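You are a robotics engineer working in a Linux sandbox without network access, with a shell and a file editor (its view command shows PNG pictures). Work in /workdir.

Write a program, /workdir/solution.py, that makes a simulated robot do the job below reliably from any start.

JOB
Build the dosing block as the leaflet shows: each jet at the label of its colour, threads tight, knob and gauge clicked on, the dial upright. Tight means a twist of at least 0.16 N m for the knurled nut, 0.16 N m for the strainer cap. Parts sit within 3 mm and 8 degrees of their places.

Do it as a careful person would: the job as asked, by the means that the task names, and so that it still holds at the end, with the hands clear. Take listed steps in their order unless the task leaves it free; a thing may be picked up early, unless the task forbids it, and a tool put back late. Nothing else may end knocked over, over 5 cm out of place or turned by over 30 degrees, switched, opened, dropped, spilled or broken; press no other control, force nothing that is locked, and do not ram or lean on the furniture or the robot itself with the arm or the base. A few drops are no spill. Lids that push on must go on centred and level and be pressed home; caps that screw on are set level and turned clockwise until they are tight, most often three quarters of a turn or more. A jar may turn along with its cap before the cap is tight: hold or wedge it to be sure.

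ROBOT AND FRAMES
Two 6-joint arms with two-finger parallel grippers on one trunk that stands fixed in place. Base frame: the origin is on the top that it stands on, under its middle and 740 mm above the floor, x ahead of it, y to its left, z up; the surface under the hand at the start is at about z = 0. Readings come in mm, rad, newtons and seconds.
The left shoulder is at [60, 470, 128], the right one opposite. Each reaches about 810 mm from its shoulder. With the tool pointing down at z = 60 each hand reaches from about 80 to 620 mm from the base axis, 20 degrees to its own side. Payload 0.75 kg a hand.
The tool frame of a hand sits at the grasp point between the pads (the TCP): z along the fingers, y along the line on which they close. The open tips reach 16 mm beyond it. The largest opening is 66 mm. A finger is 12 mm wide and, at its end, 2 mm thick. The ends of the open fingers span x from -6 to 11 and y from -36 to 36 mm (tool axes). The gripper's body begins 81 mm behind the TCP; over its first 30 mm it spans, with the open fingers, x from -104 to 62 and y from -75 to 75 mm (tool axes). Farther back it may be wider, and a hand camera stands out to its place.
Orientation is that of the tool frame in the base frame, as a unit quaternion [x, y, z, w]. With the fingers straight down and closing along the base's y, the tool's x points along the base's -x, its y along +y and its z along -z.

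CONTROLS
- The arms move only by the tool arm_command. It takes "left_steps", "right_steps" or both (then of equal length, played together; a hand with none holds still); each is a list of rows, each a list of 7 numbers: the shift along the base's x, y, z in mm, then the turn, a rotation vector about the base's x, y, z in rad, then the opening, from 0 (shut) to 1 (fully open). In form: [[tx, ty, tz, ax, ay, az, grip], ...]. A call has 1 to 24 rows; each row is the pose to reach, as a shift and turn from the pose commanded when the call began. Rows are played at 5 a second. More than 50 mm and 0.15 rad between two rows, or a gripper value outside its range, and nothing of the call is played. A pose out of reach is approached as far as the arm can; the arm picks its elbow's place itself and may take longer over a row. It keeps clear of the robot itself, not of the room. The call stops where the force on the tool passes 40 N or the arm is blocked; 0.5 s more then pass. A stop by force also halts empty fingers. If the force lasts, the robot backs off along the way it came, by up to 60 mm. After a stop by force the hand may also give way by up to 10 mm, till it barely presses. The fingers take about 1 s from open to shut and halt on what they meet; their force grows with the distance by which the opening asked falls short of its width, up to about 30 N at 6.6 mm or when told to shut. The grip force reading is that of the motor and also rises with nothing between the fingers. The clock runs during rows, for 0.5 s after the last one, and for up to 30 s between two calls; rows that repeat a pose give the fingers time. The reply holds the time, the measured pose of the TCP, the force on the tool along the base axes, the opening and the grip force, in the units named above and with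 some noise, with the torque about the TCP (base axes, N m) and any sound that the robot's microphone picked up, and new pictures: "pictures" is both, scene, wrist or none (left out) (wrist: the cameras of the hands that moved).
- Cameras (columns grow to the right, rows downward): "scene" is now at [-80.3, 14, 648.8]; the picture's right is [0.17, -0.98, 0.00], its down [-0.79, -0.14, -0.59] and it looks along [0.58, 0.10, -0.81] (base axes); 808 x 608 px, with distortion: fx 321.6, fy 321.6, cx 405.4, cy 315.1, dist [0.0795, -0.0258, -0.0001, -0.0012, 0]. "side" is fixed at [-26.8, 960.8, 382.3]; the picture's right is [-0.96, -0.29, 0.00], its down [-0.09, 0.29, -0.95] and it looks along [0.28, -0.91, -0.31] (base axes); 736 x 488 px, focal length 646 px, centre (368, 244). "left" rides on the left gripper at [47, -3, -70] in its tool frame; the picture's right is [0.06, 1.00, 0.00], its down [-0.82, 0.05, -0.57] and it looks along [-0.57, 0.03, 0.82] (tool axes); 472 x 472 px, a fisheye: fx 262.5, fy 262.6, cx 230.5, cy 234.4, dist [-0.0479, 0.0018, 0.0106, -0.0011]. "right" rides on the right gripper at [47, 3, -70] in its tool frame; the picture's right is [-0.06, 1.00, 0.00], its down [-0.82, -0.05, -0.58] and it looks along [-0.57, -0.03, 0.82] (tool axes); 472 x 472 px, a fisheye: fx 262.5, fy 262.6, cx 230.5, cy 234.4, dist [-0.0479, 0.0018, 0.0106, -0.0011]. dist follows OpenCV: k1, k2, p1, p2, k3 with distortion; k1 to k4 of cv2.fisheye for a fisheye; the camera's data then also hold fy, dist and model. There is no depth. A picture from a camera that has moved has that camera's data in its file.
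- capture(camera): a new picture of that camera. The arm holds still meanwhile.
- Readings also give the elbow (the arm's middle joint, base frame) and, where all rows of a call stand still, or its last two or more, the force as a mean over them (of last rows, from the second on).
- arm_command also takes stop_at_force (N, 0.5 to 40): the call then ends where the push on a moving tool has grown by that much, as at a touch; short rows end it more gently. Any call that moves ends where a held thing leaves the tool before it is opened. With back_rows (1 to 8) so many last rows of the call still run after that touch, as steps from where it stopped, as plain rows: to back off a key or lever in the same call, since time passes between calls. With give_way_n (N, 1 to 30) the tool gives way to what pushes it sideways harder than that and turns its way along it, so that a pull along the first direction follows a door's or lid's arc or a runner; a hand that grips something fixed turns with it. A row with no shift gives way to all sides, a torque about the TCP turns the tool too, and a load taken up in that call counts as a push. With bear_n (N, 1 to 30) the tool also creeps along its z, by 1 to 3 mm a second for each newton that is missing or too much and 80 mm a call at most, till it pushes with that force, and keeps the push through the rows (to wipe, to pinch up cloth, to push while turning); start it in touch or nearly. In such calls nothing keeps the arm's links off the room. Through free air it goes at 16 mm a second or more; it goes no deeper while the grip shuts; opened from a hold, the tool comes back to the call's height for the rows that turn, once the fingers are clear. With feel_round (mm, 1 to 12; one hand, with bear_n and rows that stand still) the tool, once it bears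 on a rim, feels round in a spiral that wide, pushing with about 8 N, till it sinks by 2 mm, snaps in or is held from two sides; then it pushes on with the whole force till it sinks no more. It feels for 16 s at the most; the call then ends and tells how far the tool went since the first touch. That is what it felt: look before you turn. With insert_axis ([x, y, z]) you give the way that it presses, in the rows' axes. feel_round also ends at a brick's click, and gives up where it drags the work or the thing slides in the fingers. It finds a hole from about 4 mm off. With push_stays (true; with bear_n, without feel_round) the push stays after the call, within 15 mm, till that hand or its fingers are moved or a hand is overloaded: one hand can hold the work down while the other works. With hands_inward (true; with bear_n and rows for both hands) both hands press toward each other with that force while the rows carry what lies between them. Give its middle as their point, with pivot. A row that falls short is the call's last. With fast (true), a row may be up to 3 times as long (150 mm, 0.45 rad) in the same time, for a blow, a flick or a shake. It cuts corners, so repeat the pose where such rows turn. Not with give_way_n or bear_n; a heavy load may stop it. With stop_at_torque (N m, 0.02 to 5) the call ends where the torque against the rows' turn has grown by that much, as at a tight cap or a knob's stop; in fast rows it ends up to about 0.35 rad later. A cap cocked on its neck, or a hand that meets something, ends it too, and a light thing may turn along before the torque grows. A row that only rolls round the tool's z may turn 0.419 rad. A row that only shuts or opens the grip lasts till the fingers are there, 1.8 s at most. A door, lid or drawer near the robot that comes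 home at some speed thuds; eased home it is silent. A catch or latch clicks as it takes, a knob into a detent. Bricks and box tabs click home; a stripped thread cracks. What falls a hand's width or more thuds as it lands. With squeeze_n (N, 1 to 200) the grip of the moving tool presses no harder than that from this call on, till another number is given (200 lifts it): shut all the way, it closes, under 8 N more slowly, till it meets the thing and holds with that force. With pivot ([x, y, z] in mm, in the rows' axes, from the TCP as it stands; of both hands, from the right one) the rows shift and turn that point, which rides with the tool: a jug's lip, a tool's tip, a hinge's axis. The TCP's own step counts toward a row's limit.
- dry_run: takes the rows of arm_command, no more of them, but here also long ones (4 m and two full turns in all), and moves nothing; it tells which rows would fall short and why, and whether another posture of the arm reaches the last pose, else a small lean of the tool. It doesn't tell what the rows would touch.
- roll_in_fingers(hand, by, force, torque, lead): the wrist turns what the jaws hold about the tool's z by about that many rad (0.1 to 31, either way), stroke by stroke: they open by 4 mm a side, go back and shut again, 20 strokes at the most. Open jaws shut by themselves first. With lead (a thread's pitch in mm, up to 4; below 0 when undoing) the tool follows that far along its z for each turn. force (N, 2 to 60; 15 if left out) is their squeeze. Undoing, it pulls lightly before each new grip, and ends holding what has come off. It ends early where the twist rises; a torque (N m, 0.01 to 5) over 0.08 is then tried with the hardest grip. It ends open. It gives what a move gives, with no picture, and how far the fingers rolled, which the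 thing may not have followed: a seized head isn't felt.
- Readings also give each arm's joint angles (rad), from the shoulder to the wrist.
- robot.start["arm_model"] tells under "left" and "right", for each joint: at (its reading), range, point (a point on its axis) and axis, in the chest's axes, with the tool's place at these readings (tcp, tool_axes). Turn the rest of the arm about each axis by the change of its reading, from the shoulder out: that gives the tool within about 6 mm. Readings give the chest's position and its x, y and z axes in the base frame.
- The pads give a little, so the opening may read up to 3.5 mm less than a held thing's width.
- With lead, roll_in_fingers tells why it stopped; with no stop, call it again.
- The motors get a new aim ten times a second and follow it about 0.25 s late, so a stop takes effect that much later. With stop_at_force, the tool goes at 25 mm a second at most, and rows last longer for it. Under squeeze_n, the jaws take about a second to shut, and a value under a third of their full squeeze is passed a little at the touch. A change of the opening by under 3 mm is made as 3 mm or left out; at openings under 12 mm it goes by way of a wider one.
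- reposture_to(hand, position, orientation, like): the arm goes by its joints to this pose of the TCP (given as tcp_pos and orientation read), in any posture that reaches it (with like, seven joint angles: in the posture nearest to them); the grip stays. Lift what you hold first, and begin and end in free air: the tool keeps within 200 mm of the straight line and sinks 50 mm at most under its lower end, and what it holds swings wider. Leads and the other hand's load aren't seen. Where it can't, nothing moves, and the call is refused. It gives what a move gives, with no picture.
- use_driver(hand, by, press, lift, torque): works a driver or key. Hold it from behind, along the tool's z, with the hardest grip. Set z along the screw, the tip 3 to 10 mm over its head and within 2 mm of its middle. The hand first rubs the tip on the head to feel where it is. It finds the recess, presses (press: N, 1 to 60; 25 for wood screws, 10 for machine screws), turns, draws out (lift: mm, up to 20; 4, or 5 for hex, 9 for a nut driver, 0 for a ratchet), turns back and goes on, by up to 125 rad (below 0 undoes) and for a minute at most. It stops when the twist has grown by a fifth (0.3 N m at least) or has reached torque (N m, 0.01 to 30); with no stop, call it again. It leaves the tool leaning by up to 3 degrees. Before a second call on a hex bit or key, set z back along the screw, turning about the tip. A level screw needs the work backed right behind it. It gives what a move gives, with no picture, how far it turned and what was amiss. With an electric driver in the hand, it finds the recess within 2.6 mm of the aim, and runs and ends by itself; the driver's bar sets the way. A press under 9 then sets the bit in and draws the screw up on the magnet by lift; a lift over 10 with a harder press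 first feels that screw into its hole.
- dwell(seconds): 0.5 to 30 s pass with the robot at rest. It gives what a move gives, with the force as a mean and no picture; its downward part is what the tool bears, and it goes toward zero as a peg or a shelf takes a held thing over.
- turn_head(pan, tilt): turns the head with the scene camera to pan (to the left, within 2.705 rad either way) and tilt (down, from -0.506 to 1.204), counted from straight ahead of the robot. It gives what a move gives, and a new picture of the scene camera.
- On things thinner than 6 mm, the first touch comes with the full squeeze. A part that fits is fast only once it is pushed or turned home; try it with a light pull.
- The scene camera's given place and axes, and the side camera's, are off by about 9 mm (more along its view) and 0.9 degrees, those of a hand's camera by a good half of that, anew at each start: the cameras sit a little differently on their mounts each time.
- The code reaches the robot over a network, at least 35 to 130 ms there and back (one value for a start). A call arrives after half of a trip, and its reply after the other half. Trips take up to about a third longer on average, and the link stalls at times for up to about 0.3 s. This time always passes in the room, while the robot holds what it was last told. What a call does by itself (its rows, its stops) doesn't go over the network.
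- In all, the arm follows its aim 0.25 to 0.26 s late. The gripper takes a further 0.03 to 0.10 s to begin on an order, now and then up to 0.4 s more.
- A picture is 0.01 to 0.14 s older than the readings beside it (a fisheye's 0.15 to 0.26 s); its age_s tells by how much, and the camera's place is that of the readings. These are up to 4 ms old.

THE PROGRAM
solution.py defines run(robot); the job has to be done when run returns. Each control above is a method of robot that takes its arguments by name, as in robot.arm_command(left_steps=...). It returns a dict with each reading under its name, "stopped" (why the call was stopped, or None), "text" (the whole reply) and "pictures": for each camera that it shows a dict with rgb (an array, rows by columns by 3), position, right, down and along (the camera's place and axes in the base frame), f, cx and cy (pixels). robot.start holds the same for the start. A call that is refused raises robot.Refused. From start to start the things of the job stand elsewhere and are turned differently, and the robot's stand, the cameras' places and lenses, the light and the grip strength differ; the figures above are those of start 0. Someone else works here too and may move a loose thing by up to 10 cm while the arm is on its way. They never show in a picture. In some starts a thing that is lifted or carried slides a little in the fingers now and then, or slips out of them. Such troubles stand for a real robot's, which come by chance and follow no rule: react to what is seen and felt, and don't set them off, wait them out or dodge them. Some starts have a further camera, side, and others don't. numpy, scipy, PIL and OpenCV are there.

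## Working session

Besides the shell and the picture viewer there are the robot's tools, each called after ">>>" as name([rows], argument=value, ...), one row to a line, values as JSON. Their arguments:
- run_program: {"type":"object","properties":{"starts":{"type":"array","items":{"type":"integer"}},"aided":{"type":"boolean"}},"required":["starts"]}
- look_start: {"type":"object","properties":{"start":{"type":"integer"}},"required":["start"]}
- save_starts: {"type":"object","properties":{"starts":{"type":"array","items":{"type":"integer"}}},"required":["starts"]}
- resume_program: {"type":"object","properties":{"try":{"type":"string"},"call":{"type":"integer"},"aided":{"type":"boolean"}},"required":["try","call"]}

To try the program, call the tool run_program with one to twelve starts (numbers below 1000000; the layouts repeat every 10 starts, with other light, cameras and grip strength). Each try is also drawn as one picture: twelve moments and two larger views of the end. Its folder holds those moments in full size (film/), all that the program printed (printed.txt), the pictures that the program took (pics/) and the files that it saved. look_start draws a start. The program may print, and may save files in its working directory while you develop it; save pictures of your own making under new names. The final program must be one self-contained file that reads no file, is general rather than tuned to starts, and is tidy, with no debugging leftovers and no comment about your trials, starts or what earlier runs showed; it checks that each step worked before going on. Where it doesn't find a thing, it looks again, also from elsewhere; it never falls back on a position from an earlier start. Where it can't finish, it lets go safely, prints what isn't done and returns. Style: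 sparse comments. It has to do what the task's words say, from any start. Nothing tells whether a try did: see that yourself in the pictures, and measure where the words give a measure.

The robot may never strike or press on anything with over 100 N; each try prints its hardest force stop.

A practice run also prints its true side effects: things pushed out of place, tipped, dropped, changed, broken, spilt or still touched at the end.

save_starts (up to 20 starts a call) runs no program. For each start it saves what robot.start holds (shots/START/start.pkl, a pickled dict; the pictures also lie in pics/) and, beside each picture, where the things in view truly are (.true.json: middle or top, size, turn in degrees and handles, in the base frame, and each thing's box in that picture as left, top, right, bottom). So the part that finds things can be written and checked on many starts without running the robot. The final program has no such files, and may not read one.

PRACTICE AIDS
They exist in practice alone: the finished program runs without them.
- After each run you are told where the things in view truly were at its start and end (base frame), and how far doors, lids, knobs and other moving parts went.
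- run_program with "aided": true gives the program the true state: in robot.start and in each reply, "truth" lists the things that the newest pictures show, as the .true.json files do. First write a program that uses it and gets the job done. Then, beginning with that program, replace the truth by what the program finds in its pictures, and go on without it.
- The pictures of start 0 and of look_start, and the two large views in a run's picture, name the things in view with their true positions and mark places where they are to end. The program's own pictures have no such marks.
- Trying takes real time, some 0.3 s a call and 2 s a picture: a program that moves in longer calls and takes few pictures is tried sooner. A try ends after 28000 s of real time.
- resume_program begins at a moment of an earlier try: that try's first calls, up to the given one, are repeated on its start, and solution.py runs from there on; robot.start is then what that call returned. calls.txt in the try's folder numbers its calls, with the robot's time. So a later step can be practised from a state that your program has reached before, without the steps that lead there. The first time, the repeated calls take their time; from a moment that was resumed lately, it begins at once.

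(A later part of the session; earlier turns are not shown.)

```bash
cd /workdir/dev; cat p2_arm.py
```

```text
# ---------------------------------------------------------------- arms

JOINTS = [0, 1, 3, 4, 5, 6]
FULL_GAP, TIP = 66.0, 16.0
TIP_FRONT, TIP_BACK = 7.9, -1.65
PAD = (TIP_FRONT + TIP_BACK) / 2
CRUISE = 180.0
BENT, TAUT, STRAIGHT = 0.65, 0.45, 0.3  # least angles of the elbow: in free moves, in fine work, and ever


def finger_edges(gap):
    parts = []
    for side in (1, -1):
        front, back = (np.array([x, side * gap / 2, TIP]) for x in (TIP_FRONT, TIP_BACK))
        parts += [line(front, back, -side * EY, 5, LIGHTER),
                  line(back, back + [-12.2, side * 3.2, -36], -side * EY, 14, LIGHTER),
                  line(front + [0, side * 3.1, 0], front + [5.1, side * 10.8, -22], EX + EZ, 14, LIGHTER)]
    return Edges.join(parts)


def finger_hull(gap, side, rises):
    """Points round a finger's cross-sections, at these distances from its tip."""
    return np.array([[x, side * (gap / 2 + y), TIP - h] for h in rises
                     for x in np.linspace(TIP_FRONT + 0.3 * h, TIP_BACK - 0.38 * h, 4) for y in (0, 3 + 0.4 * h)])


def unhindered(reply):
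    if reply["stopped"]:
        raise Trouble(reply["stopped"].split(";")[0])


class Chain:
    """The joints of one arm."""

    def __init__(self, start, side):
        model = start["arm_model"][side]
        chest = Pose(start["chest position"], np.array(start["chest axes"]).T)
        self.at, self.range = np.array(model["at"])[JOINTS], np.array(model["range"])[JOINTS]
        self.points = chest(np.array(model["point"])[JOINTS])
        self.axes = unit(np.array(model["axis"])[JOINTS] @ chest.R.T)
        self.tool = chest * Pose(model["tcp"], Rotation.from_matrix(np.array(model["tool_axes"]).T).as_matrix())
        self.shoulder = self.points[0]

    def forward(self, joints):
        """The tool's pose and its change with each joint."""
        link, axes, points = Pose(), [], []
        for axis, point, turn in zip(self.axes, self.points, joints - self.at):
            axes.append(link.R @ axis)
            points.append(link(point))
            R = rot(axis * turn)
            link = link * Pose(point - R @ point, R)
        pose = link * self.tool
        return pose, np.r_[np.cross(axes, pose.p - points).T, np.transpose(axes)]

    def inverse(self, target):
        """The joint angles for a pose, or None where it is out of reach."""
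        joints = self.at.copy()
        joints[0] += self.axes[0, 2] * wrap(bearing(target.p - self.shoulder) - bearing(self.tool.p - self.shoulder))
        pose, slope = self.forward(joints)
        joints[5] += bearing(pose.R.T @ target.R[:, 0]) * np.sign(slope[3:, 5] @ pose.axis)
        for _ in range(16):
            pose, slope = self.forward(joints)
            step = np.linalg.lstsq(slope, target.minus(pose), rcond=None)[0]
            joints += step * min(1, 0.4 / max(abs(step).max(), 1e-9))
            if abs(step).max() < 1e-5:
                joints[5] = wrap(joints[5])
                inside = (joints > self.range[:, 0] + 0.08) & (joints < self.range[:, 1] - 0.08)
                return joints if inside.all() and joints[2] > STRAIGHT else None
        return None


class Arm:
    """An arm with its hand and camera. Poses are true ones, as far as it is calibrated."""

    def __init__(self, robot, side):
        self.robot, self.side = robot, side
        self.chain = Chain(robot.start, side)
        self.errors = np.zeros(11)
        self.gain, self.sounds = np.ones(3), ""
        self.note(robot.start)
        self.grip, self.drag, self.slant = self.gap, 4.0, np.zeros(3)
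        self.mount = self.nominal = None

    def note(self, reply):
        self.reply = reply
        self.joints = np.array(reply[self.side + "_joint angles"])[JOINTS]
        self.read = Pose(reply[self.side + "_tcp_pos"], Rotation.from_quat(reply[self.side + "_orientation"]).as_matrix())
        self.gap = reply[self.side + "_opening"]
        self.force = np.array(reply[self.side + "_ft_force"])
        self.twist = -float(self.read.axis @ reply[self.side + "_wrist_torque"])
        self.sounds += reply.get("heard", "")
        return reply

    @property
    def snapped(self):
        """Whether something was heard to snap in, and not to pop out again."""
        return self.sounds.rfind("snap") > self.sounds.rfind("pop")

    def correction(self, joints, errors):
        """From the read pose to the true one, by the joints' offsets, their sag and the base's shift."""
        pose, slope = self.chain.forward(joints)
        bent = joints + errors[:6]
        bent[1:3] += errors[6:8] * slope[2, 1:3] / 400
        return Pose(errors[8:]) * self.chain.forward(bent)[0] * pose.inv()

    @property
    def pose(self):
        return self.correction(self.joints, self.errors) * self.read

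    def solve(self, target, elbow=BENT):
        """The joint readings at which the tool is at the target, or None."""
        joints = self.joints
        for _ in range(2):
            joints = self.chain.inverse(self.correction(joints, self.errors).inv() * target)
            if joints is None:
                return None
        return joints if joints[2] > elbow else None

    def leaned(self, target, most=0.7, elbow=BENT):
        """The pose with the least outward lean that makes it reachable, or None."""
        across = heading(bearing(target.p - self.chain.shoulder) - np.pi / 2)
        for lean in np.arange(0, most + 0.01, 0.03):
            pose = Pose(target.p, rot(across * lean) @ target.R)
            if self.solve(pose, elbow) is not None:
                return pose
        return None

    def play(self, steps, grip=None, **options):
        """Plays shifts and turns, each counted from the present command."""
        self.grip = self.grip if grip is None else float(np.clip(grip, 0, FULL_GAP))
        rows = [[*map(float, step), self.grip / FULL_GAP] for step in steps]
        return self.note(self.robot.arm_command(**{self.side + "_steps": rows}, **options))

    def shift(self, step, stride=30.0, **options):
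        count = int(max(1, np.ceil(norm(step[:3]) / stride), np.ceil(norm(step[3:]) / 0.12)))
        for rows in np.array_split(np.arange(count), -(-count // 20)):
            reply = self.play([step * (i + 1) / count for i in range(len(rows))], **options)
            if reply["stopped"]:
                break
        return reply

    def error(self, target):
        """The shift and turn that the readings have to make for the tool to be at the target."""
        return (self.read * self.pose.inv() * target).minus(self.read)

    def move(self, target, stride=30.0, elbow=BENT):
        """Goes straight to the target, and leans the tool as far as the elbow needs it."""
        unhindered(self.shift(self.error(self.leaned(target, elbow=elbow) or target), stride))

    def rise(self, height):
        self.bend_elbow()
        for _ in range(3):
            if self.pose.p[2] < height - 12:
                self.move(self.pose.up(height - self.pose.p[2]))

    def bend_elbow(self):
        """Gets the arm out of its stretched posture, which straight moves cannot leave."""
        target = self.leaned(self.pose.up(20), elbow=0.9) if self.joints[2] < STRAIGHT else None
        if target:
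            joints = self.solve(target)
            pose = self.chain.forward(joints)[0]
            self.note(self.robot.reposture_to(hand=self.side, position=pose.p.tolist(), like=np.insert(joints, 2, 0).tolist(),
                                              orientation=Rotation.from_matrix(pose.R).as_quat().tolist()))

    def path(self, target, count):
        """The poses on the way there by the joints, which keeps them within their ranges."""
        end = self.solve(target, TAUT)
        if end is None:
            raise Trouble(f"the {self.side} arm cannot reach there")
        return [self.chain.forward(joints)[0] for joints in np.linspace(self.joints, end, count + 1)]

    def sweep(self, target):
        path, last = self.path(target, 8), self.read
        steps = np.array([a.minus(b) for a, b in zip(path, path[1:])])
        path = self.path(target, int(8 * np.linalg.norm(steps.reshape(8, 2, 3) / [[36], [0.125]], axis=2).max()) + 1)
        for first in range(1, len(path), 20):
            rows = path[first:first + 20]
            unhindered(self.play([pose.minus(last) for pose in rows]))
            last = rows[-1]

    def reaches(self, target, gap):
        """Whether the tool can come down to the target without meeting the robot itself."""
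        above = self.leaned(target.up(max(40, self.pose.p[2] - target.p[2]))) or target
        steps = [pose.minus(self.read) for pose in self.path(above, 4)[1:]] + [self.error(target.up(-2))]
        rows = [[*map(float, step), min(1.0, gap / FULL_GAP)] for step in steps]
        return "fall short" not in self.robot.dry_run(**{self.side + "_steps": rows})["text"]

    def travel(self, target, height=CRUISE):
        self.rise(height)
        self.sweep(self.leaned(target.up(max(0, height - target.p[2]))) or target)
        if target.p[2] < height:
            self.move(target)

    def park(self):
        rest = Pose(self.chain.shoulder * [1, 1, 0] + [260, 0, 230], DOWN)
        if norm(rest.p - self.pose.p) > 60:
            self.travel(rest, 220)

    def lower(self, target, point, push=6.0, stride=14.0):
        """Lowers the tool in shortening steps and steers the given point of it by the readings.
        Tells whether it touched something before it got there."""
        for count in range(60):
            level = self.leaned(target.up(self.pose.p[2] - target.p[2]), 0.2, TAUT) or target
            error = np.r_[target(point) - self.pose(point), level.minus(self.pose)[3:]]
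            say("  lower", error * [1, 1, 1, 57.3, 57.3, 57.3], self.force, self.drag)  #D
            if error[2] > -0.7 or "out of reach" in self.reply["text"] and count > 8:
                break
            step = error * [0.7, 0.7, 0, 0.4, 0.4, 0.4]
            step[:3] -= np.cross(step[3:], self.pose.R @ point)
            step[2] = -np.clip(-0.55 * error[2], 1.2 if norm(error[:2]) < 0.8 else 0.6, stride)
            if self.play([step])["stopped"] or self.force[2] > self.drag + push:
                return True
        return False

    def approach(self, target, point):
        """Comes down through free air, and notes the drag of the joints on the way."""
        forces = []
        while self.pose.p[2] > target.p[2] + 5 and len(forces) < 12:
            error = target.minus(self.pose)
            self.move(self.pose.plus(error * [0.9, 0.9, 0.65, 0.7, 0.7, 0.7]), 14, TAUT)
            forces.append(self.force[2])
            if self.force[2] > 17:
                return True
        self.drag = float(np.clip(max(forces[-2:], default=self.drag), 1, 9))
        return self.lower(target, point)

    def relax(self):
        """Takes the push off what the tool bears on."""
        for _ in range(20):
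            if self.force[2] < self.drag + 2:
                break
            self.play([[0, 0, np.clip((self.force[2] - self.drag) / 5, 0.8, 3), 0, 0, 0]])

    def roll(self, angle, step=np.zeros(6), rate=0.14, **options):
        """Turns the tool clockwise about its commanded axis, which slants from the read one."""
        axis = unit(self.read.axis + self.slant)
        shares = np.linspace(0, 1, int(abs(angle) / rate) + 2)[1:]
        return self.play([np.r_[step[:3] * t, rotvec(rot(step[3:] * t) @ rot(axis * angle * t))] for t in shares], **options)

    def unwind(self, joint, place):
        """Rolls the free tool till its last joint reads so, keeps it in that place, and learns the slant."""
        for _ in range(8):
            angle = float(np.clip(self.joints[5] - joint, -1.4, 1.4))
            step = np.r_[0.7 * (place.p - self.pose.p), 0.6 * rotvec(swing(self.pose.axis, place.axis))]
            say("  unwind", angle, step * [1, 1, 1, 57.3, 57.3, 57.3], self.slant * 57.3)  #D
            if abs(angle) < 0.2 and norm(step[:3] * [1, 1, 0.5]) < 0.8 and norm(step[3:]) < 0.008:
                break
            before = self.read.axis
            unhindered(self.roll(angle * (abs(angle) > 0.2), step))
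            if abs(angle) > 0.8:
                drift = self.read.axis - rot(step[3:]) @ before
                self.slant = self.slant + 0.5 * np.linalg.lstsq(rot(before * angle) - np.eye(3), drift, rcond=1e-3)[0]

    def set_gap(self, gap):
        self.play(np.zeros((3, 6)), gap)

    def open(self):
        if self.grip < FULL_GAP:
            self.set_gap(FULL_GAP)

    def look(self):
        picture = self.play(np.zeros((2, 6)), pictures="wrist")["pictures"][self.side]
        view = View(picture, self.gain)
        if self.nominal is None:
            self.mount = self.nominal = self.read.inv() * view.pose
        self.read.R = view.pose.R @ self.nominal.R.T
        in_hand = view.at(self.mount)
        view.free[int(view.middle[1] + 0.45 * view.focal[1]):] = 0
        for side in (1, -1):
            corners = in_hand.project(finger_hull(self.gap - 1.5, side, np.arange(-1, 70, 5)))
            cv2.fillConvexPoly(view.free, cv2.convexHull(corners.round().astype(np.int32)), 0)
        return view.at(self.pose * self.mount)


# ---------------------------------------------------------------- calibration

ARM_SPREAD = [0.02, 0.02, 0.03, 0.03, 0.05, 0.05, 0.006, 0.006, 1, 1, 1]
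MOUNT_SPREAD = [5, 5, 5, 0.012, 0.012, 0.012]


def weights(info, floor):
    return np.linalg.cholesky(np.linalg.inv(np.linalg.pinv(info) + np.diag(floor) ** 2)).T


class Calibration:
    """Fits an arm's errors and its camera's mount to pictures of the block and of the fingers."""

    def __init__(self, arm, block, known):
        self.arm, self.block, self.home = arm, block, block.pose
        self.spread = np.r_[ARM_SPREAD, MOUNT_SPREAD, [0.5, 0.5, 0.2, 1e-3, 1e-3, 2e-3] if known else [50, 50, 0.2, 1e-3, 1e-3, 0.2]]
        self.shots, self.views, self.fingers = [], [], None

    def add(self, view):
        arm = self.arm
        score, seen = find_block(view, self.block.pose.p, 60, colours=self.block.colours)
        say("calibration picture", score)  #D
        if score > 0.5:
            match = align(view, seen.outline(view), seen.pose.p, (5, 5, 5, 0.05, 0.05, 0.05), (2, 1.5, 1.5))
            self.shots.append((arm.joints, arm.read, view.pose.inv() * match.motion * seen.pose,
                               weights(match.info, [0.3] * 3 + [0.002] * 3)))
            self.views.append(view)
            self.fit()

    def add_fingers(self):
        view = self.views[0].at(self.arm.mount)
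        view.rgb = np.max([v.rgb for v in self.views], 0)
        view.free = np.ones_like(view.free)
        match = align(view, finger_edges(self.arm.gap), np.zeros(3), (4, 4, 4, 0.01, 0.01, 0.01), (14, 10, 7, 4, 3, 2, 2))
        say("fingers", match.score, match.motion.minus(Pose()) * [1, 1, 1, 57.3, 57.3, 57.3])  #D
        if match.score > 0.7:
            self.fingers = match.motion.inv() * self.arm.mount, weights(match.info, [0.5] * 3 + [0.004] * 3)
            self.fit()

    def unpack(self, x):
        x = x * self.spread
        return x[:11], self.arm.nominal.plus(x[11:17]), self.home.plus(x[17:])

    def misfit(self, x):
        errors, mount, block = self.unpack(x)
        rows = [weight @ (self.arm.correction(joints, errors) * read * mount * seen).minus(block)
                for joints, read, seen, weight in self.shots]
        if self.fingers:
            seen, weight = self.fingers
            rows.append(weight @ (mount * seen.inv()).minus(Pose()))
        return np.concatenate([x, *rows])

    def fit(self):
        result = least_squares(self.misfit, np.zeros(len(self.spread)), loss="soft_l1", f_scale=3)
        self.arm.errors, self.arm.mount, self.block.pose = self.unpack(result.x)
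        self.error = float(np.sqrt(np.mean(result.fun[len(self.spread):] ** 2)))
        say("fit", self.error, self.arm.errors[:8] * 1000, self.arm.errors[8:], (result.x * self.spread)[11:] * ([1, 1, 1, 57.3, 57.3, 57.3] * 2))  #D


def calibrate(arm, block, known):
    """Looks at the block from several sides. Unless it is known, the block's pose is fitted too."""
    if not known:
        block.pose = Pose(block.pose.p * [1, 1, 0], rot(bearing(block.pose.R[:, 0]) * EZ))
    calibration = Calibration(arm, block, known)
    arm.open()
    arm.errors = np.zeros(11)
    for roll, out, aside, distance in ((0, 0, 0, 170), (1.2, 0.3, 0, 150), (2.4, 0, 0.25, 130), (0.6, 0.1, -0.3, 110),
                                       (-0.6, 0.35, 0.2, 110), (-2.4, 0.15, 0, 130), (-1.3, 0, -0.2, 150), (0, 0, 0, 100)):
        middle = block.pose(DECK * EZ)
        azimuth = bearing(middle - arm.chain.shoulder)
        for lean in np.arange(out, 1.0, 0.08):
            R = rot(azimuth * EZ) @ rot([aside, -lean, 0]) @ rot(roll * EZ) @ DOWN
            pose = Pose(middle - R[:, 2] * distance / R[2, 2] ** 2, R)
            if arm.solve(pose) is not None:
                arm.travel(pose, 140 if calibration.shots else CRUISE)
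                calibration.add(arm.look())
                break
        if len(calibration.shots) == 1:
            arm.gain = arm.gain * block.white_balance(calibration.views[0].at(arm.pose * arm.mount))
    if len(calibration.shots) < 5:
        raise Trouble(f"the {arm.side} hand's camera does not find the block")
    calibration.add_fingers()
    if calibration.error > 1.6:
        raise Trouble(f"the {arm.side} hand's pictures of the block do not agree")
```

```bash
cd /workdir/dev; sed -n 1,400p p4_job.py
```

```text
# ---------------------------------------------------------------- the bench

TABLE = 2.0


def hand_points(gap):
    """Points on the outside of the fingers and of the hand's body, in the tool's frame."""
    fingers = [finger_hull(gap, side, np.arange(0, 61, 6)) for side in (1, -1)]
    boxes = (((40, 62), (-18, 18), -72), ((-104, -40), (-25, 25), -85), ((-40, 40), (-75, 75), -81))
    faces = [[[x, y, z] for x in np.linspace(*xs, 5) for y in np.linspace(*ys, 7)] for xs, ys, z in boxes]
    return np.concatenate(fingers), np.concatenate(faces)


def distance_to(points, pose, layers):
    local = pose.inv()(points)
    across = np.linalg.norm(local[..., :2], axis=-1)
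    return np.min([np.hypot((across - radius).clip(0), np.maximum(bottom - local[..., 2], local[..., 2] - top).clip(0))
                   for radius, bottom, top in layers], 0)


def count_near(points, thing):
    return sum(apart(point, thing.middle) < 14 for point in points)


def clutter(view, points):
    """How sharply the picture's colour changes at these points: a tray's rim or an unknown thing."""
    around = points[..., None, :] + 1.2 * np.array([EX, -EX, EY, -EY])
    colours = view.colours(around)
    change = abs(colours[..., ::2, :] - colours[..., 1::2, :]).sum((-1, -2)) / (colours.sum(-1).mean(-1) + 60)
    return change * view.sees(around).all(-1)


class Bench:
    """What is where."""

    def __init__(self, block, arms):
        self.block = block
        self.robot_parts = [(Pose(arm.chain.shoulder * [1, 1, 0]), [(108, 0, 100)]) for arm in arms] + [(Pose(), [(60, 0, 700)])]
        self.loose, self.done, self.views = [], [], []
        self.misses = []  # where the fingers failed to grip
        self.hints = []   # kinds, and where one of them was lost

    @property
    def fitted(self):
        return [Thing(step.kind, self.block.pose * pose) for step, pose in self.done]

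    def beyond_block(self, point):
        return float(np.max(abs(self.block.pose.inv()(point)[:2]) - [125, 78]))

    def forget(self, thing):
        self.loose = [other for other in self.loose if other is not thing]

    def observe(self, view, centre, half, sought=None):
        """Notes the loose things that the picture shows. The sought kind may lie anyhow, also on the block."""
        def on_table(point):
            return (point[0] > 0 and self.beyond_block(point) > 0 and apart(point, view.pose.p) < 1.5 * view.pose.p[2]
                    and all(distance_to(point, *part) > 0 for part in self.robot_parts))

        def on_block(point):
            return self.beyond_block(point) <= -10 and all(apart(point, thing.middle) > 20 for thing in self.fitted)

        found = [thing for kind in KINDS for thing in detect(view, kind, centre, half, TABLE, on_table, kind is sought)]
        if sought:
            found += [thing for thing in detect(view, sought, centre, half, self.block.pose(DECK * EZ)[2], on_block, True)
                      if thing.score > 0.7 or sought is not NUT]
        fresh = []
        for thing in sorted(found, key=lambda thing: -thing.merit):
            def distinct(other):
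                return apart(other.middle, thing.middle) > 0.8 * (other.kind.radius + thing.kind.radius)

            if all(map(distinct, fresh)) and count_near(self.misses, thing) < 3:
                fresh.append(thing)
                self.loose = [*filter(distinct, self.loose), thing]
        say(" observed", [(t.kind.name, *t.middle.round().astype(int).tolist(), round(t.score, 2), round(t.pose.tilt, 1)) for t in fresh])  #D
        return fresh

    def see_block(self, view, held=()):
        """Refines the block's pose. Tells whether the picture shows it there."""
        start, sharp = self.block.pose, view.scale(self.block.pose(DECK * EZ))
        for reaches in ((4, 3, 2, 1.5), (2, 1.5, 1.5)):
            match = align(view, self.block.outline(view, [*self.fitted, *held]), view.pose.p * [1, 1, 0] + DECK * EZ,
                          (3, 3, 3, 0.01, 0.01, 0.02), [max(1.5, mm * sharp) for mm in reaches])
            self.block.pose = match.motion * self.block.pose
        say("block", match.score, match.seen, self.block.pose.minus(start) * [1, 1, 1, 57.3, 57.3, 57.3])  #D
        remember(block=self.block.pose)  #D
        if match.score < 0.5:
            self.block.pose = start
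        return match.score >= 0.5

    def clearance(self, tool, gap, but=None):
        """The least distance between the hand and anything known."""
        fingers, body = map(tool, hand_points(gap))
        points = np.r_[fingers, body]
        solids = [(thing.pose, thing.kind.layers) for thing in self.loose + self.fitted
                  if thing is not but and norm(thing.pose.p - tool.p) < 220]
        solids += [(self.block.pose * pose, layers) for pose, layers in BOSSES] + self.robot_parts
        block = np.linalg.norm((abs(self.block.pose.inv()(points)) - [113, 67, DECK]).clip(0), axis=1)
        return min(body[:, 2].min() - 8, block.min(), *(distance_to(points, *solid).min() for solid in solids))

    def in_the_way(self, thing, tool):
        """Another loose thing on which the fingers would land, or None."""
        fingers = tool(hand_points(thing.kind.width + 14)[0])
        return next((other for other in self.loose
                     if other is not thing and distance_to(fingers, other.pose, other.kind.layers).min() < 1), None)

    def clear_above(self, tool, gap):
        while self.clearance(tool, gap) < 10 and tool.p[2] < CRUISE:
            tool = tool.up(8)
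        return tool

    def free_spots(self, near):
        """Bare, flat places on the table, the best first."""
        points = grid(np.array([250.0, near[1], 1]), 220, 2.5)
        disc = cv2.getStructuringElement(cv2.MORPH_ELLIPSE, (29, 29))
        rough = np.min([cv2.dilate(cv2.blur(np.where(view.sees(points), clutter(view, points), 1), (2, 2)), disc)
                        for view in self.views], 0)
        options = []
        for point, roughness in zip(points[::5, ::5].reshape(-1, 3), rough[::5, ::5].ravel()):
            room = min(self.beyond_block(point) + 15, norm(point) - 75, 470 - point[0],
                       *(apart(thing.middle, point) - thing.kind.radius for thing in self.loose),
                       *(apart(miss, point) + 15 for miss in self.misses))
            if room > 45 and roughness < 0.3:
                options.append((20 * max(roughness, 0.05) + apart(point, near) / 400 - min(room, 75) / 30, point))
        spots = []
        for cost, point in sorted(options, key=lambda option: option[0]):
            if all(apart(point, spot) > 30 for _, spot in spots):
                spots.append((cost, point))
        return spots


# ---------------------------------------------------------------- picking up and putting down

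SLIDES = ((0, 0, 0), (0, 6, 0), (0, 12, 0), (3.5, 0, 0), (-3.5, 0, 0), (0, 0, 0.17), (0, 0, -0.17), (0, 0, 0.38), (0, 0, -0.38))


def askew(pose):
    """The tool's lean, or the angle between a held part's axis and the fingers."""
    return np.pi - pose.tilt


def grasps(thing, awkward):
    """Tool poses in which the fingers close on the thing's held layer."""
    kind, tilt = thing.kind, thing.pose.tilt
    if tilt < 0.2:
        for yaw, lean in itertools.product(SPINS, (0, 0.17, -0.17, 0.35, -0.35) if awkward else (0,)):
            R = rot(yaw * EZ) @ rot(lean * EY) @ DOWN
            tips = kind.tips + (kind.height - 8 - kind.tips) * abs(lean) / 0.45
            yield Pose(thing.pose(tips * EZ) - R @ [0 if kind in (NUT, CAP) else PAD, 0, TIP], R)
        return
    _, bottom, top = kind.layers[kind.held]
    middle = thing.pose((bottom + top) / 2 * EZ)
    for yaw in SPINS[::2] if tilt > 2.9 else bearing(thing.pose.axis) + np.array([0, np.pi]):
        for lean in (0, 0.35, -0.35, 0.55, -0.55, 0.68, -0.68, 0.8, -0.8, 0.9, -0.9):
            R = rot(yaw * EZ) @ rot(lean * EY) @ DOWN
            room = middle[2] - thing.lowest - 2 - (TIP_FRONT - PAD) * abs(np.sin(lean))
            yield Pose(middle - R @ [PAD, 0, TIP - min(8, room / np.cos(lean))], R)


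class Hand(Arm):
    """An arm that finds, grips and stands things on the bench."""

    bench = load = None
    liking = 0.0  # the angle of the last joint at which it prefers to grip

    def survey(self, turn, reach, sought=None):
        turn *= -np.sign(self.chain.shoulder[1])
        self.look_down(self.chain.shoulder + reach * heading(turn), turn, sought)

    def look_down(self, point, yaw, sought=None):
        pose = self.leaned(Pose([point[0], point[1], 190], rot(yaw * EZ) @ DOWN))
        if pose is not None:
            self.open()
            self.travel(pose)
            view = self.look()
            self.bench.views = [*self.bench.views[-11:], view]
            self.bench.observe(view, view.pose.p * [1, 1, 0], 250, sought)

    def hover(self, thing, R):
        pose = Pose([*thing.middle[:2], max(76, thing.middle[2] + thing.kind.height / 2 + 48)], R)
        return self.leaned(self.bench.clear_above(pose, FULL_GAP))

    def rate(self, thing, tool, view):
        """The cost of a grasp."""
        kind, gap, joints = thing.kind, thing.kind.width + 14, self.solve(tool)
        if joints is None:
            return np.inf
        slant, room = askew(tool.inv() * thing.pose), self.bench.clearance(tool, gap, thing)
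        cost = 0.1 * abs(joints[5] - self.liking) + 0.05 * abs(joints[5] - self.joints[5])
        cost += 0.4 * max(0, 9 - room) + 5 * (room < 2)
        if thing.pose.tilt < 0.2:
            cost += 4 * askew(tool)
        elif slant < 0.82 + kind.slack:
            cost += askew(tool) ** 2 + max(0, slant - kind.slack) ** 2
        else:
            cost += askew(tool) ** 2 + (slant - np.pi / 2) ** 2 + 5
        if view is not None:
            low = tool(np.concatenate([hand_points(width)[0] for width in np.arange(kind.width + 2, gap + 3, 3)]))
            low = low[low[:, 2] < 17] * [1, 1, 0] + 9 * EZ
            if len(low):
                cost += 4 * np.mean(clutter(view, low) * ~hidden(low, view.pose.p, thing.pose, kind.layers, 2))
        return cost

    def grasp_for(self, thing, view=None, extra=lambda held: 0):
        """The cost and the tool's pose of the best grasp. With a view, it is also tried in a dry run."""
        if self.hover(thing, rot(bearing(thing.middle - self.chain.shoulder) * EZ) @ DOWN) is None:
            return np.inf, None
        options = []
        for awkward in (False, True):
            rated = [(self.rate(thing, tool, view), tool) for tool in grasps(thing, awkward)]
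            options = sorted(((cost + extra(tool.inv() * thing.pose), tool) for cost, tool in rated if cost < np.inf),
                             key=lambda option: option[0])
            if not awkward and thing.pose.tilt < 0.2 and cheapest(rated)[0] > 2:
                continue
            for cost, tool in options[:40 if awkward else 4]:
                if view is None or self.reaches(tool, thing.kind.width + 14):
                    return cost, tool
        return np.inf, None

    def recognise(self, thing, view):
        """The thing as a close picture shows it, or another of its kind, or None."""
        self.bench.forget(thing)
        seen = min((other for other in self.bench.observe(view, thing.middle, 120, thing.kind) if other.kind is thing.kind),
                   key=lambda other: apart(other.middle, thing.middle), default=None)
        if seen and (seen.pose.tilt < 0.2 or apart(seen.middle, thing.middle) > 14):
            return seen
        same, = settle(view, [Thing(thing.kind, thing.pose)])
        least = seen.score - 0.08 * (seen.pose.axis @ same.pose.axis < -0.8) if seen else 0.52
        if same.score > least and same.colour_share(view) > 0.25 and same.right_way_round(view):
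            self.bench.forget(seen)
            self.bench.loose.append(same)
            return same
        return seen

    def inspect(self, thing, extra=lambda held: 0):
        """Looks at a loose thing from close above. Returns it as seen and its grasp, or None."""
        tool = self.grasp_for(thing)[1]
        for attempt in range(4):
            hover = tool and self.hover(thing, swing(tool.axis, -EZ) @ tool.R)
            if hover is None:
                break
            if attempt and apart(thing.middle, self.pose.p) < 14 and (attempt > 2 or abs(tool.minus(self.pose)[5]) < 0.6):
                return thing, tool
            self.open()
            self.travel(hover, hover.p[2] if apart(hover.p, self.pose.p) < 15 else CRUISE)
            view = self.look()
            thing = self.recognise(thing, view)
            if thing is None:
                break
            thing.refine(view, self.bench.loose)
            tool = self.grasp_for(thing, view, extra)[1]
            say("seen", thing.kind.name, thing.pose.p, thing.pose.tilt * 57.3, thing.score, bearing(thing.pose.R[:, 0]) * 57.3)  #D
            remember(things=[(thing.kind.name, thing.pose)])  #D
        say("inspect failed", thing is None)  #D
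        return None

    def pick(self, thing, tool):
        """Grips and lifts the thing."""
        kind = thing.kind
        self.set_gap(kind.width + (8 if count_near(self.bench.misses, thing) % 2 else 14))
        if askew(tool) > 0.2:
            self.travel(tool.up(kind.radius + 20), tool.p[2] + 80)
            before = thing.middle
            thing.fit(self.look(), (2, 2, 1, 0.02, 0.02, 0.05), (3, 2, 1.5, 1))
            say("leaned look", thing.score, thing.middle - before, askew(tool.inv() * thing.pose) * 57.3)  #D
            remember(things=[(kind.name, thing.pose)])  #D
            tool = Pose(tool.p + (thing.middle - before) * (thing.score > 0.5), tool.R)
        self.approach(tool, np.array([PAD, 0, TIP]))
        self.relax()
        self.bench.forget(thing)
        held = self.pose.inv() * thing.pose
        short = self.pose.p[2] - tool.p[2]
        if short < 5:
            self.set_gap(0)
        say("gripped", self.gap, held.p, "short", short)  #D
        if short >= 5 or not -4.5 < self.gap - kind.width < 2.5:
            self.bench.misses.append(thing.middle)
            self.bench.hints.append((kind, thing.middle))
            self.bench.loose.append(thing)
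            raise Trouble(f"the fingers missed the {kind.name}")
        self.load = Thing(kind, Pose([held.p[0], 0, held.p[2]], swing(held.axis, unit(held.axis * [1, 0, 1])) @ held.R))
        self.move(self.pose.up(45), 12)

    def holds(self):
        return self.load is not None and self.gap > self.load.kind.width - 5

    def see_load(self):
        """Refines the held thing's pose in the hand. Returns the picture."""
        view = self.look()
        if not self.holds():
            raise Trouble(f"the {self.load.kind.name} slipped out of the fingers")
        kind, before, in_hand = self.load.kind, self.load.pose, view.at(self.mount)
        radius, bottom, top = kind.layers[kind.held]
        around = in_hand.project(before(np.r_[circle((bottom - 8) * EZ, radius + 7).points, circle(top * EZ, radius + 7).points]))
        in_hand.free = cv2.fillConvexPoly(view.free.copy(), cv2.convexHull(around.round().astype(np.int32)), 1)
        trials, expected = [], None
        for aside, drop, tilt in SLIDES:
            trial = Thing(kind, about(np.array([PAD, 0, TIP - 5]), np.array([aside, 0, drop, 0, tilt, 0])) * before)
            play = 0.04 if tilt else 0.03 * (kind.height / 40) ** 2
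            trial.fit(in_hand, (2, 0.7, 3, 0.01, play, 1e-4), (3, 2.5, 2, 1.5))
            trial.fit(in_hand, (1, 0.5, 1.5, 0.005, play / 2, 1e-4), (1, 0.7, 0.5))
            shown = in_hand.sees(trial.outline(in_hand).points).sum()
            expected = expected or max(shown, 1)
            trials.append((0.06 * (bool(trials) + bool(tilt)) - trial.score * min(1, shown / expected), trial))
        self.load = cheapest(trials)[1]
        say("held", [round(t.score, 2) for _, t in trials], self.load.pose.p, "moved", self.load.pose.minus(before) * [1, 1, 1, 57.3, 57.3, 57.3], "axis", self.load.pose.axis * 57.3)  #D
        remember(things=[(kind.name, self.pose * self.load.pose)])  #D
        return view

    def release(self):
        """Lets go as widely as there is room, and rises straight."""
        self.relax()
        place, thing = self.pose, Thing(self.load.kind, self.pose * self.load.pose, 1.0)
        self.set_gap(thing.kind.width + max((13, 19, 25), key=lambda extra: min(
            extra / 2, self.bench.clearance(place, thing.kind.width + extra) + 1)))
        self.load = None
        for height in (8, 22, 50):
            self.move(place.up(height), 12, TAUT)
        return thing

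    def can_stand(self):
        return askew(self.load.pose) < 0.9 + self.load.kind.slack

    def resting_poses(self, spot):
        """Poses for the held thing on that spot: standing if the hand can do that, else lying."""
        kind, held = self.load.kind, self.load.pose
        if self.can_stand():
            R = rot(unit(np.cross(EZ, held.R[2])) * np.clip(askew(held) - 0.55, 0, kind.slack))
        else:
            axis = DOWN @ held.axis
            R = swing(axis, unit(axis * [1, 1, 0])) @ DOWN @ held.R
        things = [Thing(kind, Pose(R=rot(spin * EZ) @ R)) for spin in SPINS]
        return [Pose(spot - thing.middle * [1, 1, 0] - thing.lowest * EZ, thing.pose.R) for thing in things]

    def resting_place(self, taker):
        """Where to put the held thing so that the taker can grip it well."""
        kind, options = self.load.kind, []
        spots = self.bench.free_spots(np.array([200.0, 0, 0]) if taker is not self else (self.pose.p + [200, 0, 0]) / 2)
        for rank, spot in spots:
            here = []
            for goal in self.resting_poses(spot):
                tool = goal * self.load.pose.inv()
                joints = self.solve(tool)
                if joints is not None and self.solve(tool.up(40), TAUT) is not None:
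                    room = self.bench.clearance(tool, kind.width + 14)
                    here.append((rank + 0.1 * abs(joints[5]) + 0.4 * max(0, 12 - room) + 9 * (room < 2), goal))
            if not self.can_stand():
                options += [(cost + taker.grasp_for(Thing(kind, goal))[0], goal) for cost, goal in here[::2]]
            elif here:
                cost, goal = cheapest(here)
                options.append((cost + taker.grasp_for(Thing(kind, Pose(spot)))[0], goal))
            options.sort(key=lambda option: option[0])
            while options and (options[0][0] < rank + 1 or len(options) > 80 or spot is spots[-1][1]):
                cost, goal = options.pop(0)
                if cost < np.inf and self.reaches(goal * self.load.pose.inv(), kind.width + 14):
                    say("spot", goal.p, goal.axis, cost)  #D
                    return goal
        raise Trouble("there is no free place on the table")

    def put_down(self, taker):
        self.rise(CRUISE)
        for _ in range(3):
            goal = self.resting_place(taker)
            hover = goal.up(35) * self.load.pose.inv()
            self.travel(self.leaned(hover) or hover)
            view = self.see_load()
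            carried = Thing(self.load.kind, self.pose * self.load.pose)
            others = [thing for thing in self.bench.observe(view, goal.p, 60) if apart(thing.middle, goal.p) < 45]
            for thing in others:
                if thing.kind is carried.kind or hidden(thing.middle[None], view.pose.p, carried.pose, carried.kind.layers, 4)[0]:
                    self.bench.forget(thing)
            if not any(thing in self.bench.loose for thing in others):
                break
        held = self.load.pose
        if not self.approach(goal.up(9) * held.inv(), held.p):
            self.lower(goal.up(-9) * held.inv(), held.p, push=2.5, stride=1.5)
        if Thing(self.load.kind, self.pose * held).lowest > 14:
            self.bench.misses.append(goal.p)
            raise Trouble(f"the {self.load.kind.name} does not come down on the table")
        thing = self.release()
        self.bench.loose.append(thing)
        say("put down", thing.pose.p, thing.pose.axis * 57.3)  #D


# ---------------------------------------------------------------- the job

WRIST_END, LEAD, THREAD, TIGHT = 2.55, 1.5, 17.0, 0.23


@dataclass
class Step:
    """A part and its place. Heights are those of its foot, in the block's frame."""
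    kind: Kind
    site: np.ndarray
    clear: float       # top of what stands there before it
    entry: float       # where it would land on a rim if it were off centre
    seat: float
    fastening: str = None
    travel: float = 0.0  # how far fastening takes it down
```

```bash
cd /workdir/dev; sed -n 400,800p p4_job.py
```

```text
    travel: float = 0.0  # how far fastening takes it down

    @property
    def rest(self):
        return self.seat + self.travel


def plan(colours):
    rim = PORTS[0][2]
    shoulder = rim + VALVE.height - VALVE.layers[0][2]
    jet_seat = shoulder - JETS["red"].layers[0][2]
    jet_top, pin_top, sieve_seat = jet_seat + JETS["red"].height, SPINDLE[2] + 12, DECK + 5
    return [*(Step(VALVE, port, rim, rim, shoulder - VALVE.height) for port in PORTS),
            *(Step(JETS[colour], port, shoulder, shoulder, jet_seat) for colour, port in zip(colours, PORTS)),
            *(Step(TAIL, port, jet_top, jet_top, shoulder) for port in PORTS),
            *(Step(NUT, port, shoulder + TAIL.height, shoulder + TAIL.layers[0][2], rim - 7.6, "screw", 4.8) for port in PORTS),
            Step(STRAINER, STRAINER_PORT, STRAINER_PORT[2], STRAINER_PORT[2], sieve_seat),
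            Step(CAP, STRAINER_PORT, sieve_seat + STRAINER.height, sieve_seat + STRAINER.height, STRAINER_PORT[2] - 7.6, "screw", 4.8),
            Step(GAUGE, SOCKET, SOCKET[2], SOCKET[2], SOCKET[2] - 10.2, "click", 1.6),
            Step(KNOB, SPINDLE, pin_top, pin_top, SPINDLE[2] + 0.3, "click", 1.6)]


class Job:
    def __init__(self, robot):
        self.robot = robot
        self.hands = [Hand(robot, "left"), Hand(robot, "right")]
        self.bench, self.steps = None, []

    @property
    def block(self):
        return self.bench.block

    @property
    def remaining(self):
        return self.steps[len(self.bench.done):]

    def use(self, hand):
        for other in self.hands:
            if other is not hand:
                other.park()
        return hand

    # ------------------------------------------------------------ finding

    def spot_block(self, fresh):
        """The block as the head's camera shows it."""
        if not fresh:
            score, block = find_block(View(self.robot.start["pictures"]["scene"]), np.array([300.0, 0, 0]), 260)
            if score > 0.6:
                return block
        for hand in self.hands:
            hand.park()
        for pan in (0.2, -0.3, 0.6):
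            picture = self.robot.turn_head(pan=pan, tilt=1.0)["pictures"]["scene"]
            score, block = find_block(View(picture), np.array([300.0, 0, 0]), 300)
            if score > 0.5:
                return block
        raise Trouble("the dosing block is not to be seen")

    def prepare(self, fresh):
        if self.bench and not fresh:  #D
            return  #D
        block = self.spot_block(fresh)
        self.bench, self.steps = Bench(block, self.hands), plan(block.colours)
        self.hands.sort(key=lambda hand: norm(hand.chain.shoulder - block.pose.p))
        for hand in self.hands:
            hand.bench = self.bench
            calibrate(self.use(hand), block, known=hand is not self.hands[0])
            for turn, reach in ((0.6, 450), (0.8, 290), (0.1, 320)):
                hand.survey(turn, reach)
        say("loose", [(t.kind.name, *t.pose.p.round().astype(int).tolist()) for t in self.bench.loose])  #D

    def find_block_again(self, hand):
        last = self.block.pose
        for yaw, height in ((0, 240), (1.6, 240), (-1.6, 280)):
            yaw += bearing(last.p - hand.chain.shoulder)
            hand.travel(hand.leaned(Pose(last.p * [1, 1, 0] + height * EZ, rot(yaw * EZ) @ DOWN), 1.0) or hand.pose)
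            view = hand.look()
            _, block = find_block(view, last.p, 130, colours=self.block.colours)
            if block is not None:
                self.block.pose = Pose([*block.pose.p[:2], last.p[2]], rot(bearing(block.pose.R[:, 0]) * EZ))
                if self.bench.see_block(view):
                    return
            self.block.pose = last
        raise Trouble("the dosing block is not to be seen")

    def search(self, kind):
        """Looks round more and more widely, and pauses after each look."""
        yield
        visited = []
        for lost, point in self.bench.hints[::-1]:
            if lost is kind and len(visited) < 3 and all(apart(point, other) > 60 for other in visited):
                visited.append(point)
                hand = min(self.hands, key=lambda hand: norm(hand.chain.shoulder - point))
                for turn in (0, 2.1, -2.1):
                    yield self.use(hand).look_down(point, bearing(point - hand.chain.shoulder) + turn, kind)
        for hand in sorted(self.hands, key=lambda hand: sum(apart(hand.chain.shoulder, point) for point in visited[:1])):
            for turn, reach in ((0.1, 320), (0.6, 450), (0.8, 290), (0.1, 470), (1.1, 450), (-0.1, 400), (1.3, 330), (0.85, 560)):
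                yield self.use(hand).survey(turn, reach, kind)
        self.bench.misses.clear()

    def take(self, fitter, step):
        """Finds the step's part and picks it up, or what is in the way of that."""
        def effort(hand):
            cost, tool = hand.grasp_for(thing)
            relayed = hand is not fitter or not tool or askew(tool.inv() * thing.pose) > 0.2
            return cost + 6 * relayed + apart(thing.middle, hand.chain.shoulder) / 250

        def awkwardness(held):
            return min(9, self.spin_for(hand, step, held)[0] / 2) if step.kind is GAUGE and hand is fitter else 0

        tried = []
        for _ in self.search(step.kind):
            while things := [thing for thing in self.bench.loose
                             if thing.kind is step.kind and count_near(tried, thing) < 1 + (thing.merit > 0.6)]:
                thing = max(things, key=lambda thing: thing.merit)
                hand = sorted(self.hands, key=effort)[count_near(tried, thing)]
                tried.append(thing.middle)
                found = hand.grasp_for(thing)[1] and self.use(hand).inspect(thing, awkwardness)
                if other := found and self.bench.in_the_way(*found):
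                    say("in the way", other.kind.name)  #D
                    found = hand.inspect(other) or hand.inspect(found[0], awkwardness)
                if found:
                    return hand.pick(*found)
                if thing.merit > 0.7:
                    self.bench.hints.append((step.kind, thing.middle))
        raise Trouble(f"no {step.kind.name} is to be found within reach")

    def fetch(self, fitter, step):
        """Gets the step's part upright into the fitter's fingers."""
        for _ in range(7):
            for hand in self.hands:
                if hand is fitter and hand.load and hand.load.kind is step.kind and askew(hand.load.pose) < 0.2:
                    return
                if hand.load:
                    hand.put_down(fitter)
            self.take(fitter, step)
        raise Trouble(f"the {step.kind.name} cannot be gripped upright")

    # ------------------------------------------------------------ fitting

    def tool_for(self, step, held, height, spin):
        """The tool's pose with the part's foot at that height over its place."""
        tops = [pose(done.kind.height * EZ) for done, pose in self.bench.done if done.site is step.site]
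        middle = (tops[-1] + step.site) / 2 if tops and not step.fastening else step.site
        return self.block.pose * Pose([middle[0], middle[1], height], rot(spin * EZ)) * held.inv()

    def spin_for(self, hand, step, held):
        """The cost and the angle of the part's turn with which the camera sees the block best."""
        options = []
        for spin in [0.0] if step.kind is GAUGE else SPINS:
            tool = self.tool_for(step, held, step.seat, spin)
            joints = hand.solve(tool, STRAIGHT)
            if joints is not None:
                eye = self.block.pose.inv()(tool(hand.mount.p))
                cost = norm(eye[:2] * [0.6, 1]) / 40 + max(0, abs(joints[5]) - 2.2)
                cost += 0.4 * max(0, 6 - self.bench.clearance(tool.up(3), step.kind.width + 10))
                options.append((cost + (step.fastening == "screw") * max(0, joints[5] - 0.8), spin))
        return cheapest(options)

    def fitter_for(self, step):
        point = self.block.pose([*step.site[:2], step.seat + step.kind.tips + TIP])
        for elbow, hand in itertools.product((TAUT, STRAIGHT), self.hands):
            if hand.solve(Pose(point, rot(bearing(point - hand.chain.shoulder) * EZ) @ DOWN), elbow) is not None:
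                return hand
        raise Trouble("the block is out of reach")

    def foot(self, hand):
        """The height of the held part's foot on the block."""
        return self.block.pose.inv()(hand.pose(hand.load.pose.p))[2]

    def insert(self, hand, step):
        """Sets the held part into its place, and keeps hold of it."""
        spin = self.spin_for(hand, step, hand.load.pose)[1]
        if spin is None:
            hand.put_down(hand)
            raise Trouble(f"the {step.kind.name} has to be gripped another way")
        hover = self.tool_for(step, hand.load.pose, step.clear + 22, spin)
        hand.travel(hand.leaned(hover) or hover)
        view = hand.see_load()
        held = hand.load.pose
        if hand.load.score < 0.45 or askew(held) > 0.2:
            hand.put_down(hand)
            raise Trouble(f"the {step.kind.name} has shifted in the fingers")
        if not self.bench.see_block(view, [Thing(step.kind, hand.pose * held)]):
            self.find_block_again(hand)
            raise Trouble("the block has been moved")
        touched = hand.approach(self.tool_for(step, held, step.clear + 3, spin), held.p)
        for height, stride in ((step.entry + 2, 6), (step.entry - 3, 1.5), (step.rest - 6, 3.5)):
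            touched = touched or hand.lower(self.tool_for(step, held, height, spin), held.p, stride=stride)
        say("foot", self.block.pose.inv()(hand.pose(held.p)) - [*step.site[:2], step.rest], touched, "drag", hand.drag)  #D
        if touched and hand.holds() and min(step.rest + 3.5, step.entry - 7.5) < self.foot(hand) < step.entry + 4:
            hand.play(np.zeros((4, 6)), bear_n=8, feel_round=3)
            say("felt", self.foot(hand) - step.rest, hand.reply["text"][:200])  #D
        if not touched or not hand.holds() or self.foot(hand) > step.rest + 3.5:
            raise Trouble(f"the {step.kind.name} did not go into its place")

    def stroke(self, hand, turned, twists):
        """Turns the held part on by one stroke of the wrist. Tells whether it became tight."""
        while hand.joints[5] > 0.2 - WRIST_END:
            angle, free = min(0.9, hand.joints[5] + WRIST_END), np.median(twists)
            late = turned + WRIST_END - hand.joints[5] + angle > THREAD
            feed = -LEAD * angle / (2 * np.pi) + np.clip(0.15 * (hand.force[2] - (2.0 if turned else 5.0)), -0.6, 0.6)
            reply = hand.roll(angle, np.r_[feed * EZ, 0, 0, 0], 0.06 if late else 0.14, stop_at_torque=0.14)
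            say(" turn", turned + WRIST_END - hand.joints[5], hand.twist, hand.force, self.foot(hand), hand.pose.axis[:2] * 57.3)  #D
            twists.append(hand.twist)
            nudges = 6 * bool(reply["stopped"])
            while (nudges > 0 or hand.twist > free + 0.1) and hand.joints[5] > -0.25 - WRIST_END:
                before, nudges = hand.twist, nudges - 1
                hand.roll(0.025 if before < free + TIGHT else 0.005)
                say(" nudge", hand.joints[5], hand.twist, hand.force, self.foot(hand))  #D
                if min(before, hand.twist) > free + TIGHT:
                    say("tight", before, hand.twist, free, "turned", turned + WRIST_END - hand.joints[5], "foot", self.foot(hand))  #D
                    return True
        return False

    def screw(self, hand, step):
        """Turns the part tight, stroke by stroke."""
        hand.relax()
        twists, turned = [], 0.0
        part = hand.pose * hand.load.pose
        place = Pose(part(step.kind.tips * EZ) + TIP * EZ, self.block.pose.R @ DOWN)
        while turned < 2.5 * THREAD:
            hand.set_gap(step.kind.width + 17)
            hand.unwind(WRIST_END, place)
            twists.append(max(0.03, abs(hand.twist)))
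            hand.load.pose = hand.pose.inv() * part
            hand.set_gap(0)
            if not hand.holds():
                break
            tight = self.stroke(hand, turned, twists)
            turned += WRIST_END - hand.joints[5]
            if tight:
                early = turned < 2 * WRIST_END
                hand.roll(-turned if early else -0.06)
                if not early:
                    return
                break
            part, place = hand.pose * hand.load.pose, Pose(hand.pose.p, place.R)
        if hand.shift(np.r_[15 * EZ, 0, 0, 0], 2, stop_at_force=10)["stopped"]:
            hand.release()
        raise Trouble(f"the {step.kind.name} does not get tight")

    def press(self, hand, step):
        """Pushes down till the part snaps in, but not much deeper than that takes."""
        start = hand.pose.p[2]
        for _ in range(30):
            if hand.snapped or hand.force[2] > 35 or hand.pose.p[2] < start - step.travel - 3:
                break
            hand.play([[0, 0, -1.5, 0, 0, 0]])
            say(" press", hand.force, hand.pose.p[2] - start, hand.sounds)  #D

    def click(self, hand, step):
        """Pushes the part home: in the grip, and with the shut fingertips if it still has not clicked."""
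        self.press(hand, step)
        hand.release()
        for _ in range(3):
            if not hand.snapped:
                hand.set_gap(0)
                top = self.block.pose([*step.site[:2], step.rest + step.kind.height])
                tool = Pose(top - hand.pose.R @ [PAD, 0, TIP], hand.pose.R)
                if hand.approach(tool.up(4), np.zeros(3)) or hand.lower(tool.up(-6), np.zeros(3), stride=1.5):
                    self.press(hand, step)
                hand.relax()
                hand.move(hand.pose.up(35), 12)
        if not hand.snapped:
            print(f"the {step.kind.name} was pressed home, but no click was heard")

    def seen_in_place(self, hand, step):
        """The part's pose on the block, and whether that is its place. The pose is None if it does not show."""
        seat, pose = Pose([*step.site[:2], step.seat]), None
        below = [thing for thing in self.bench.fitted if thing.kind is not step.kind or apart(thing.middle, self.block.pose(step.site)) > 20]
        hand.open()
        for turn in (0, 1.2, -2.4):
            if turn:
                hand.travel(hand.leaned(Pose(hand.pose.p, rot(turn * EZ) @ hand.pose.R)) or hand.pose, hand.pose.p[2] + 20)
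            view = hand.look()
            if not self.bench.see_block(view, [Thing(step.kind, self.block.pose * seat)]) and turn:
                self.find_block_again(hand)
                view = hand.look()
            thing = Thing(step.kind, self.block.pose * seat)
            thing.fit(view, (1.5, 1.5, 3, 0.03, 0.03, 1e-4), (3, 2, 1.5, 1, 0.7), below)
            say("PLACED", step.kind.name, thing.score, (self.block.pose.inv() * thing.pose).minus(seat) * [1, 1, 1, 57.3, 57.3, 57.3])  #D
            remember(things=[(step.kind.name, thing.pose)])  #D
            if thing.score > 0.5:
                pose = self.block.pose.inv() * thing.pose
                if apart(pose.p, seat.p) < 3 and abs(pose.p[2] - seat.p[2]) < 3 and pose.tilt < 0.13 and (
                        step.fastening or thing.right_way_round(view)):
                    return pose, True
        return pose, False

    def turn_dial(self, hand, step, pose, held):
        """Grips the fitted gauge as it was held before, and turns its dial upright."""
        hand.set_gap(FULL_GAP)
        tool = self.block.pose * pose * held.inv()
        hand.travel(tool.up(45), hand.pose.p[2])
        hand.approach(tool, held.p)
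        hand.load = Thing(GAUGE, hand.pose.inv() * self.block.pose * pose)
        hand.set_gap(0)
        for _ in range(4):
            hand.roll(0.7 * bearing((self.block.pose.inv() * hand.pose * hand.load.pose).R[:, 0]), stop_at_torque=0.3)
        self.click(hand, step)

    def fasten(self, hand, step):
        held = hand.load.pose
        if step.fastening == "screw":
            self.screw(hand, step)
        self.bench.done.append((step, Pose([*step.site[:2], step.seat])))
        if step.fastening == "screw":
            hand.release()
        else:
            self.click(hand, step)
        pose, placed = self.seen_in_place(hand, step)
        for _ in range(3):
            if step.kind is GAUGE and placed and abs(bearing(pose.R[:, 0])) > 0.06:
                self.turn_dial(hand, step, pose, held)
                pose, placed = self.seen_in_place(hand, step)
        if not placed:
            print(f"the {step.kind.name} is fast, but the pictures do not confirm its place")

    def leave(self, hand, step):
        """Lets go of a part that sits loosely, and checks it."""
        hand.release()
        pose, placed = self.seen_in_place(hand, step)
        if not placed:
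            self.bench.hints.append((step.kind, self.block.pose(step.site)))
            if pose is not None:
                self.bench.loose.append(Thing(step.kind, self.block.pose * pose, 1.0))
            raise Trouble(f"the {step.kind.name} does not sit in its place")
        self.bench.done.append((step, pose))

    def fit_next(self, attempt):
        for step in self.remaining[:1]:
            hand = self.fitter_for(step)
            for other in self.hands:
                other.liking = 1.3 * ((attempt + 1) % 3 - 1)
            if hand.load and attempt % 2 == 0:
                hand.put_down(hand)
            self.fetch(hand, step)
            hand.sounds = ""
            self.insert(self.use(hand), step)
            checkpoint(self)  #D
            if step.fastening:
                self.fasten(hand, step)
            else:
                self.leave(hand, step)

    def recover(self):
        """Gets the hands clear of the work, with what they still hold."""
        for hand in self.hands:
            if hand.load:
                hand.set_gap(0)
                if not hand.holds():
                    self.bench.hints.append((hand.load.kind, hand.pose.p))
                    hand.load = None
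            if not hand.load and hand.grip == 0:
                hand.set_gap(hand.gap + 12)
            hand.rise(CRUISE)

    def persist(self, action, tries):
        for attempt in range(tries):
            try:
                if attempt:
                    self.recover()
                return action(attempt)
            except Exception as trouble:
                if not isinstance(trouble, Trouble): print(traceback.format_exc())  #D
                print(f"attempt {attempt + 1}: {trouble}")
        raise Trouble("gave up")

    def withdraw(self, _):
        self.recover()
        for hand in self.hands:
            if hand.load:
                self.use(hand).put_down(hand)
        for hand in self.hands:
            hand.park()

    def work(self):
        try:
            self.persist(self.prepare, 4)
            while self.remaining:
                checkpoint(self)  #D
                self.persist(self.fit_next, 12)
        except Trouble:
            print("not done:", ", ".join(step.kind.name for step in self.remaining) if self.bench else "everything")
        try:
            self.persist(self.withdraw, 4)
        except Trouble:
            print("the hands could not be withdrawn")


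def run(robot):
    Job(robot).work()
```

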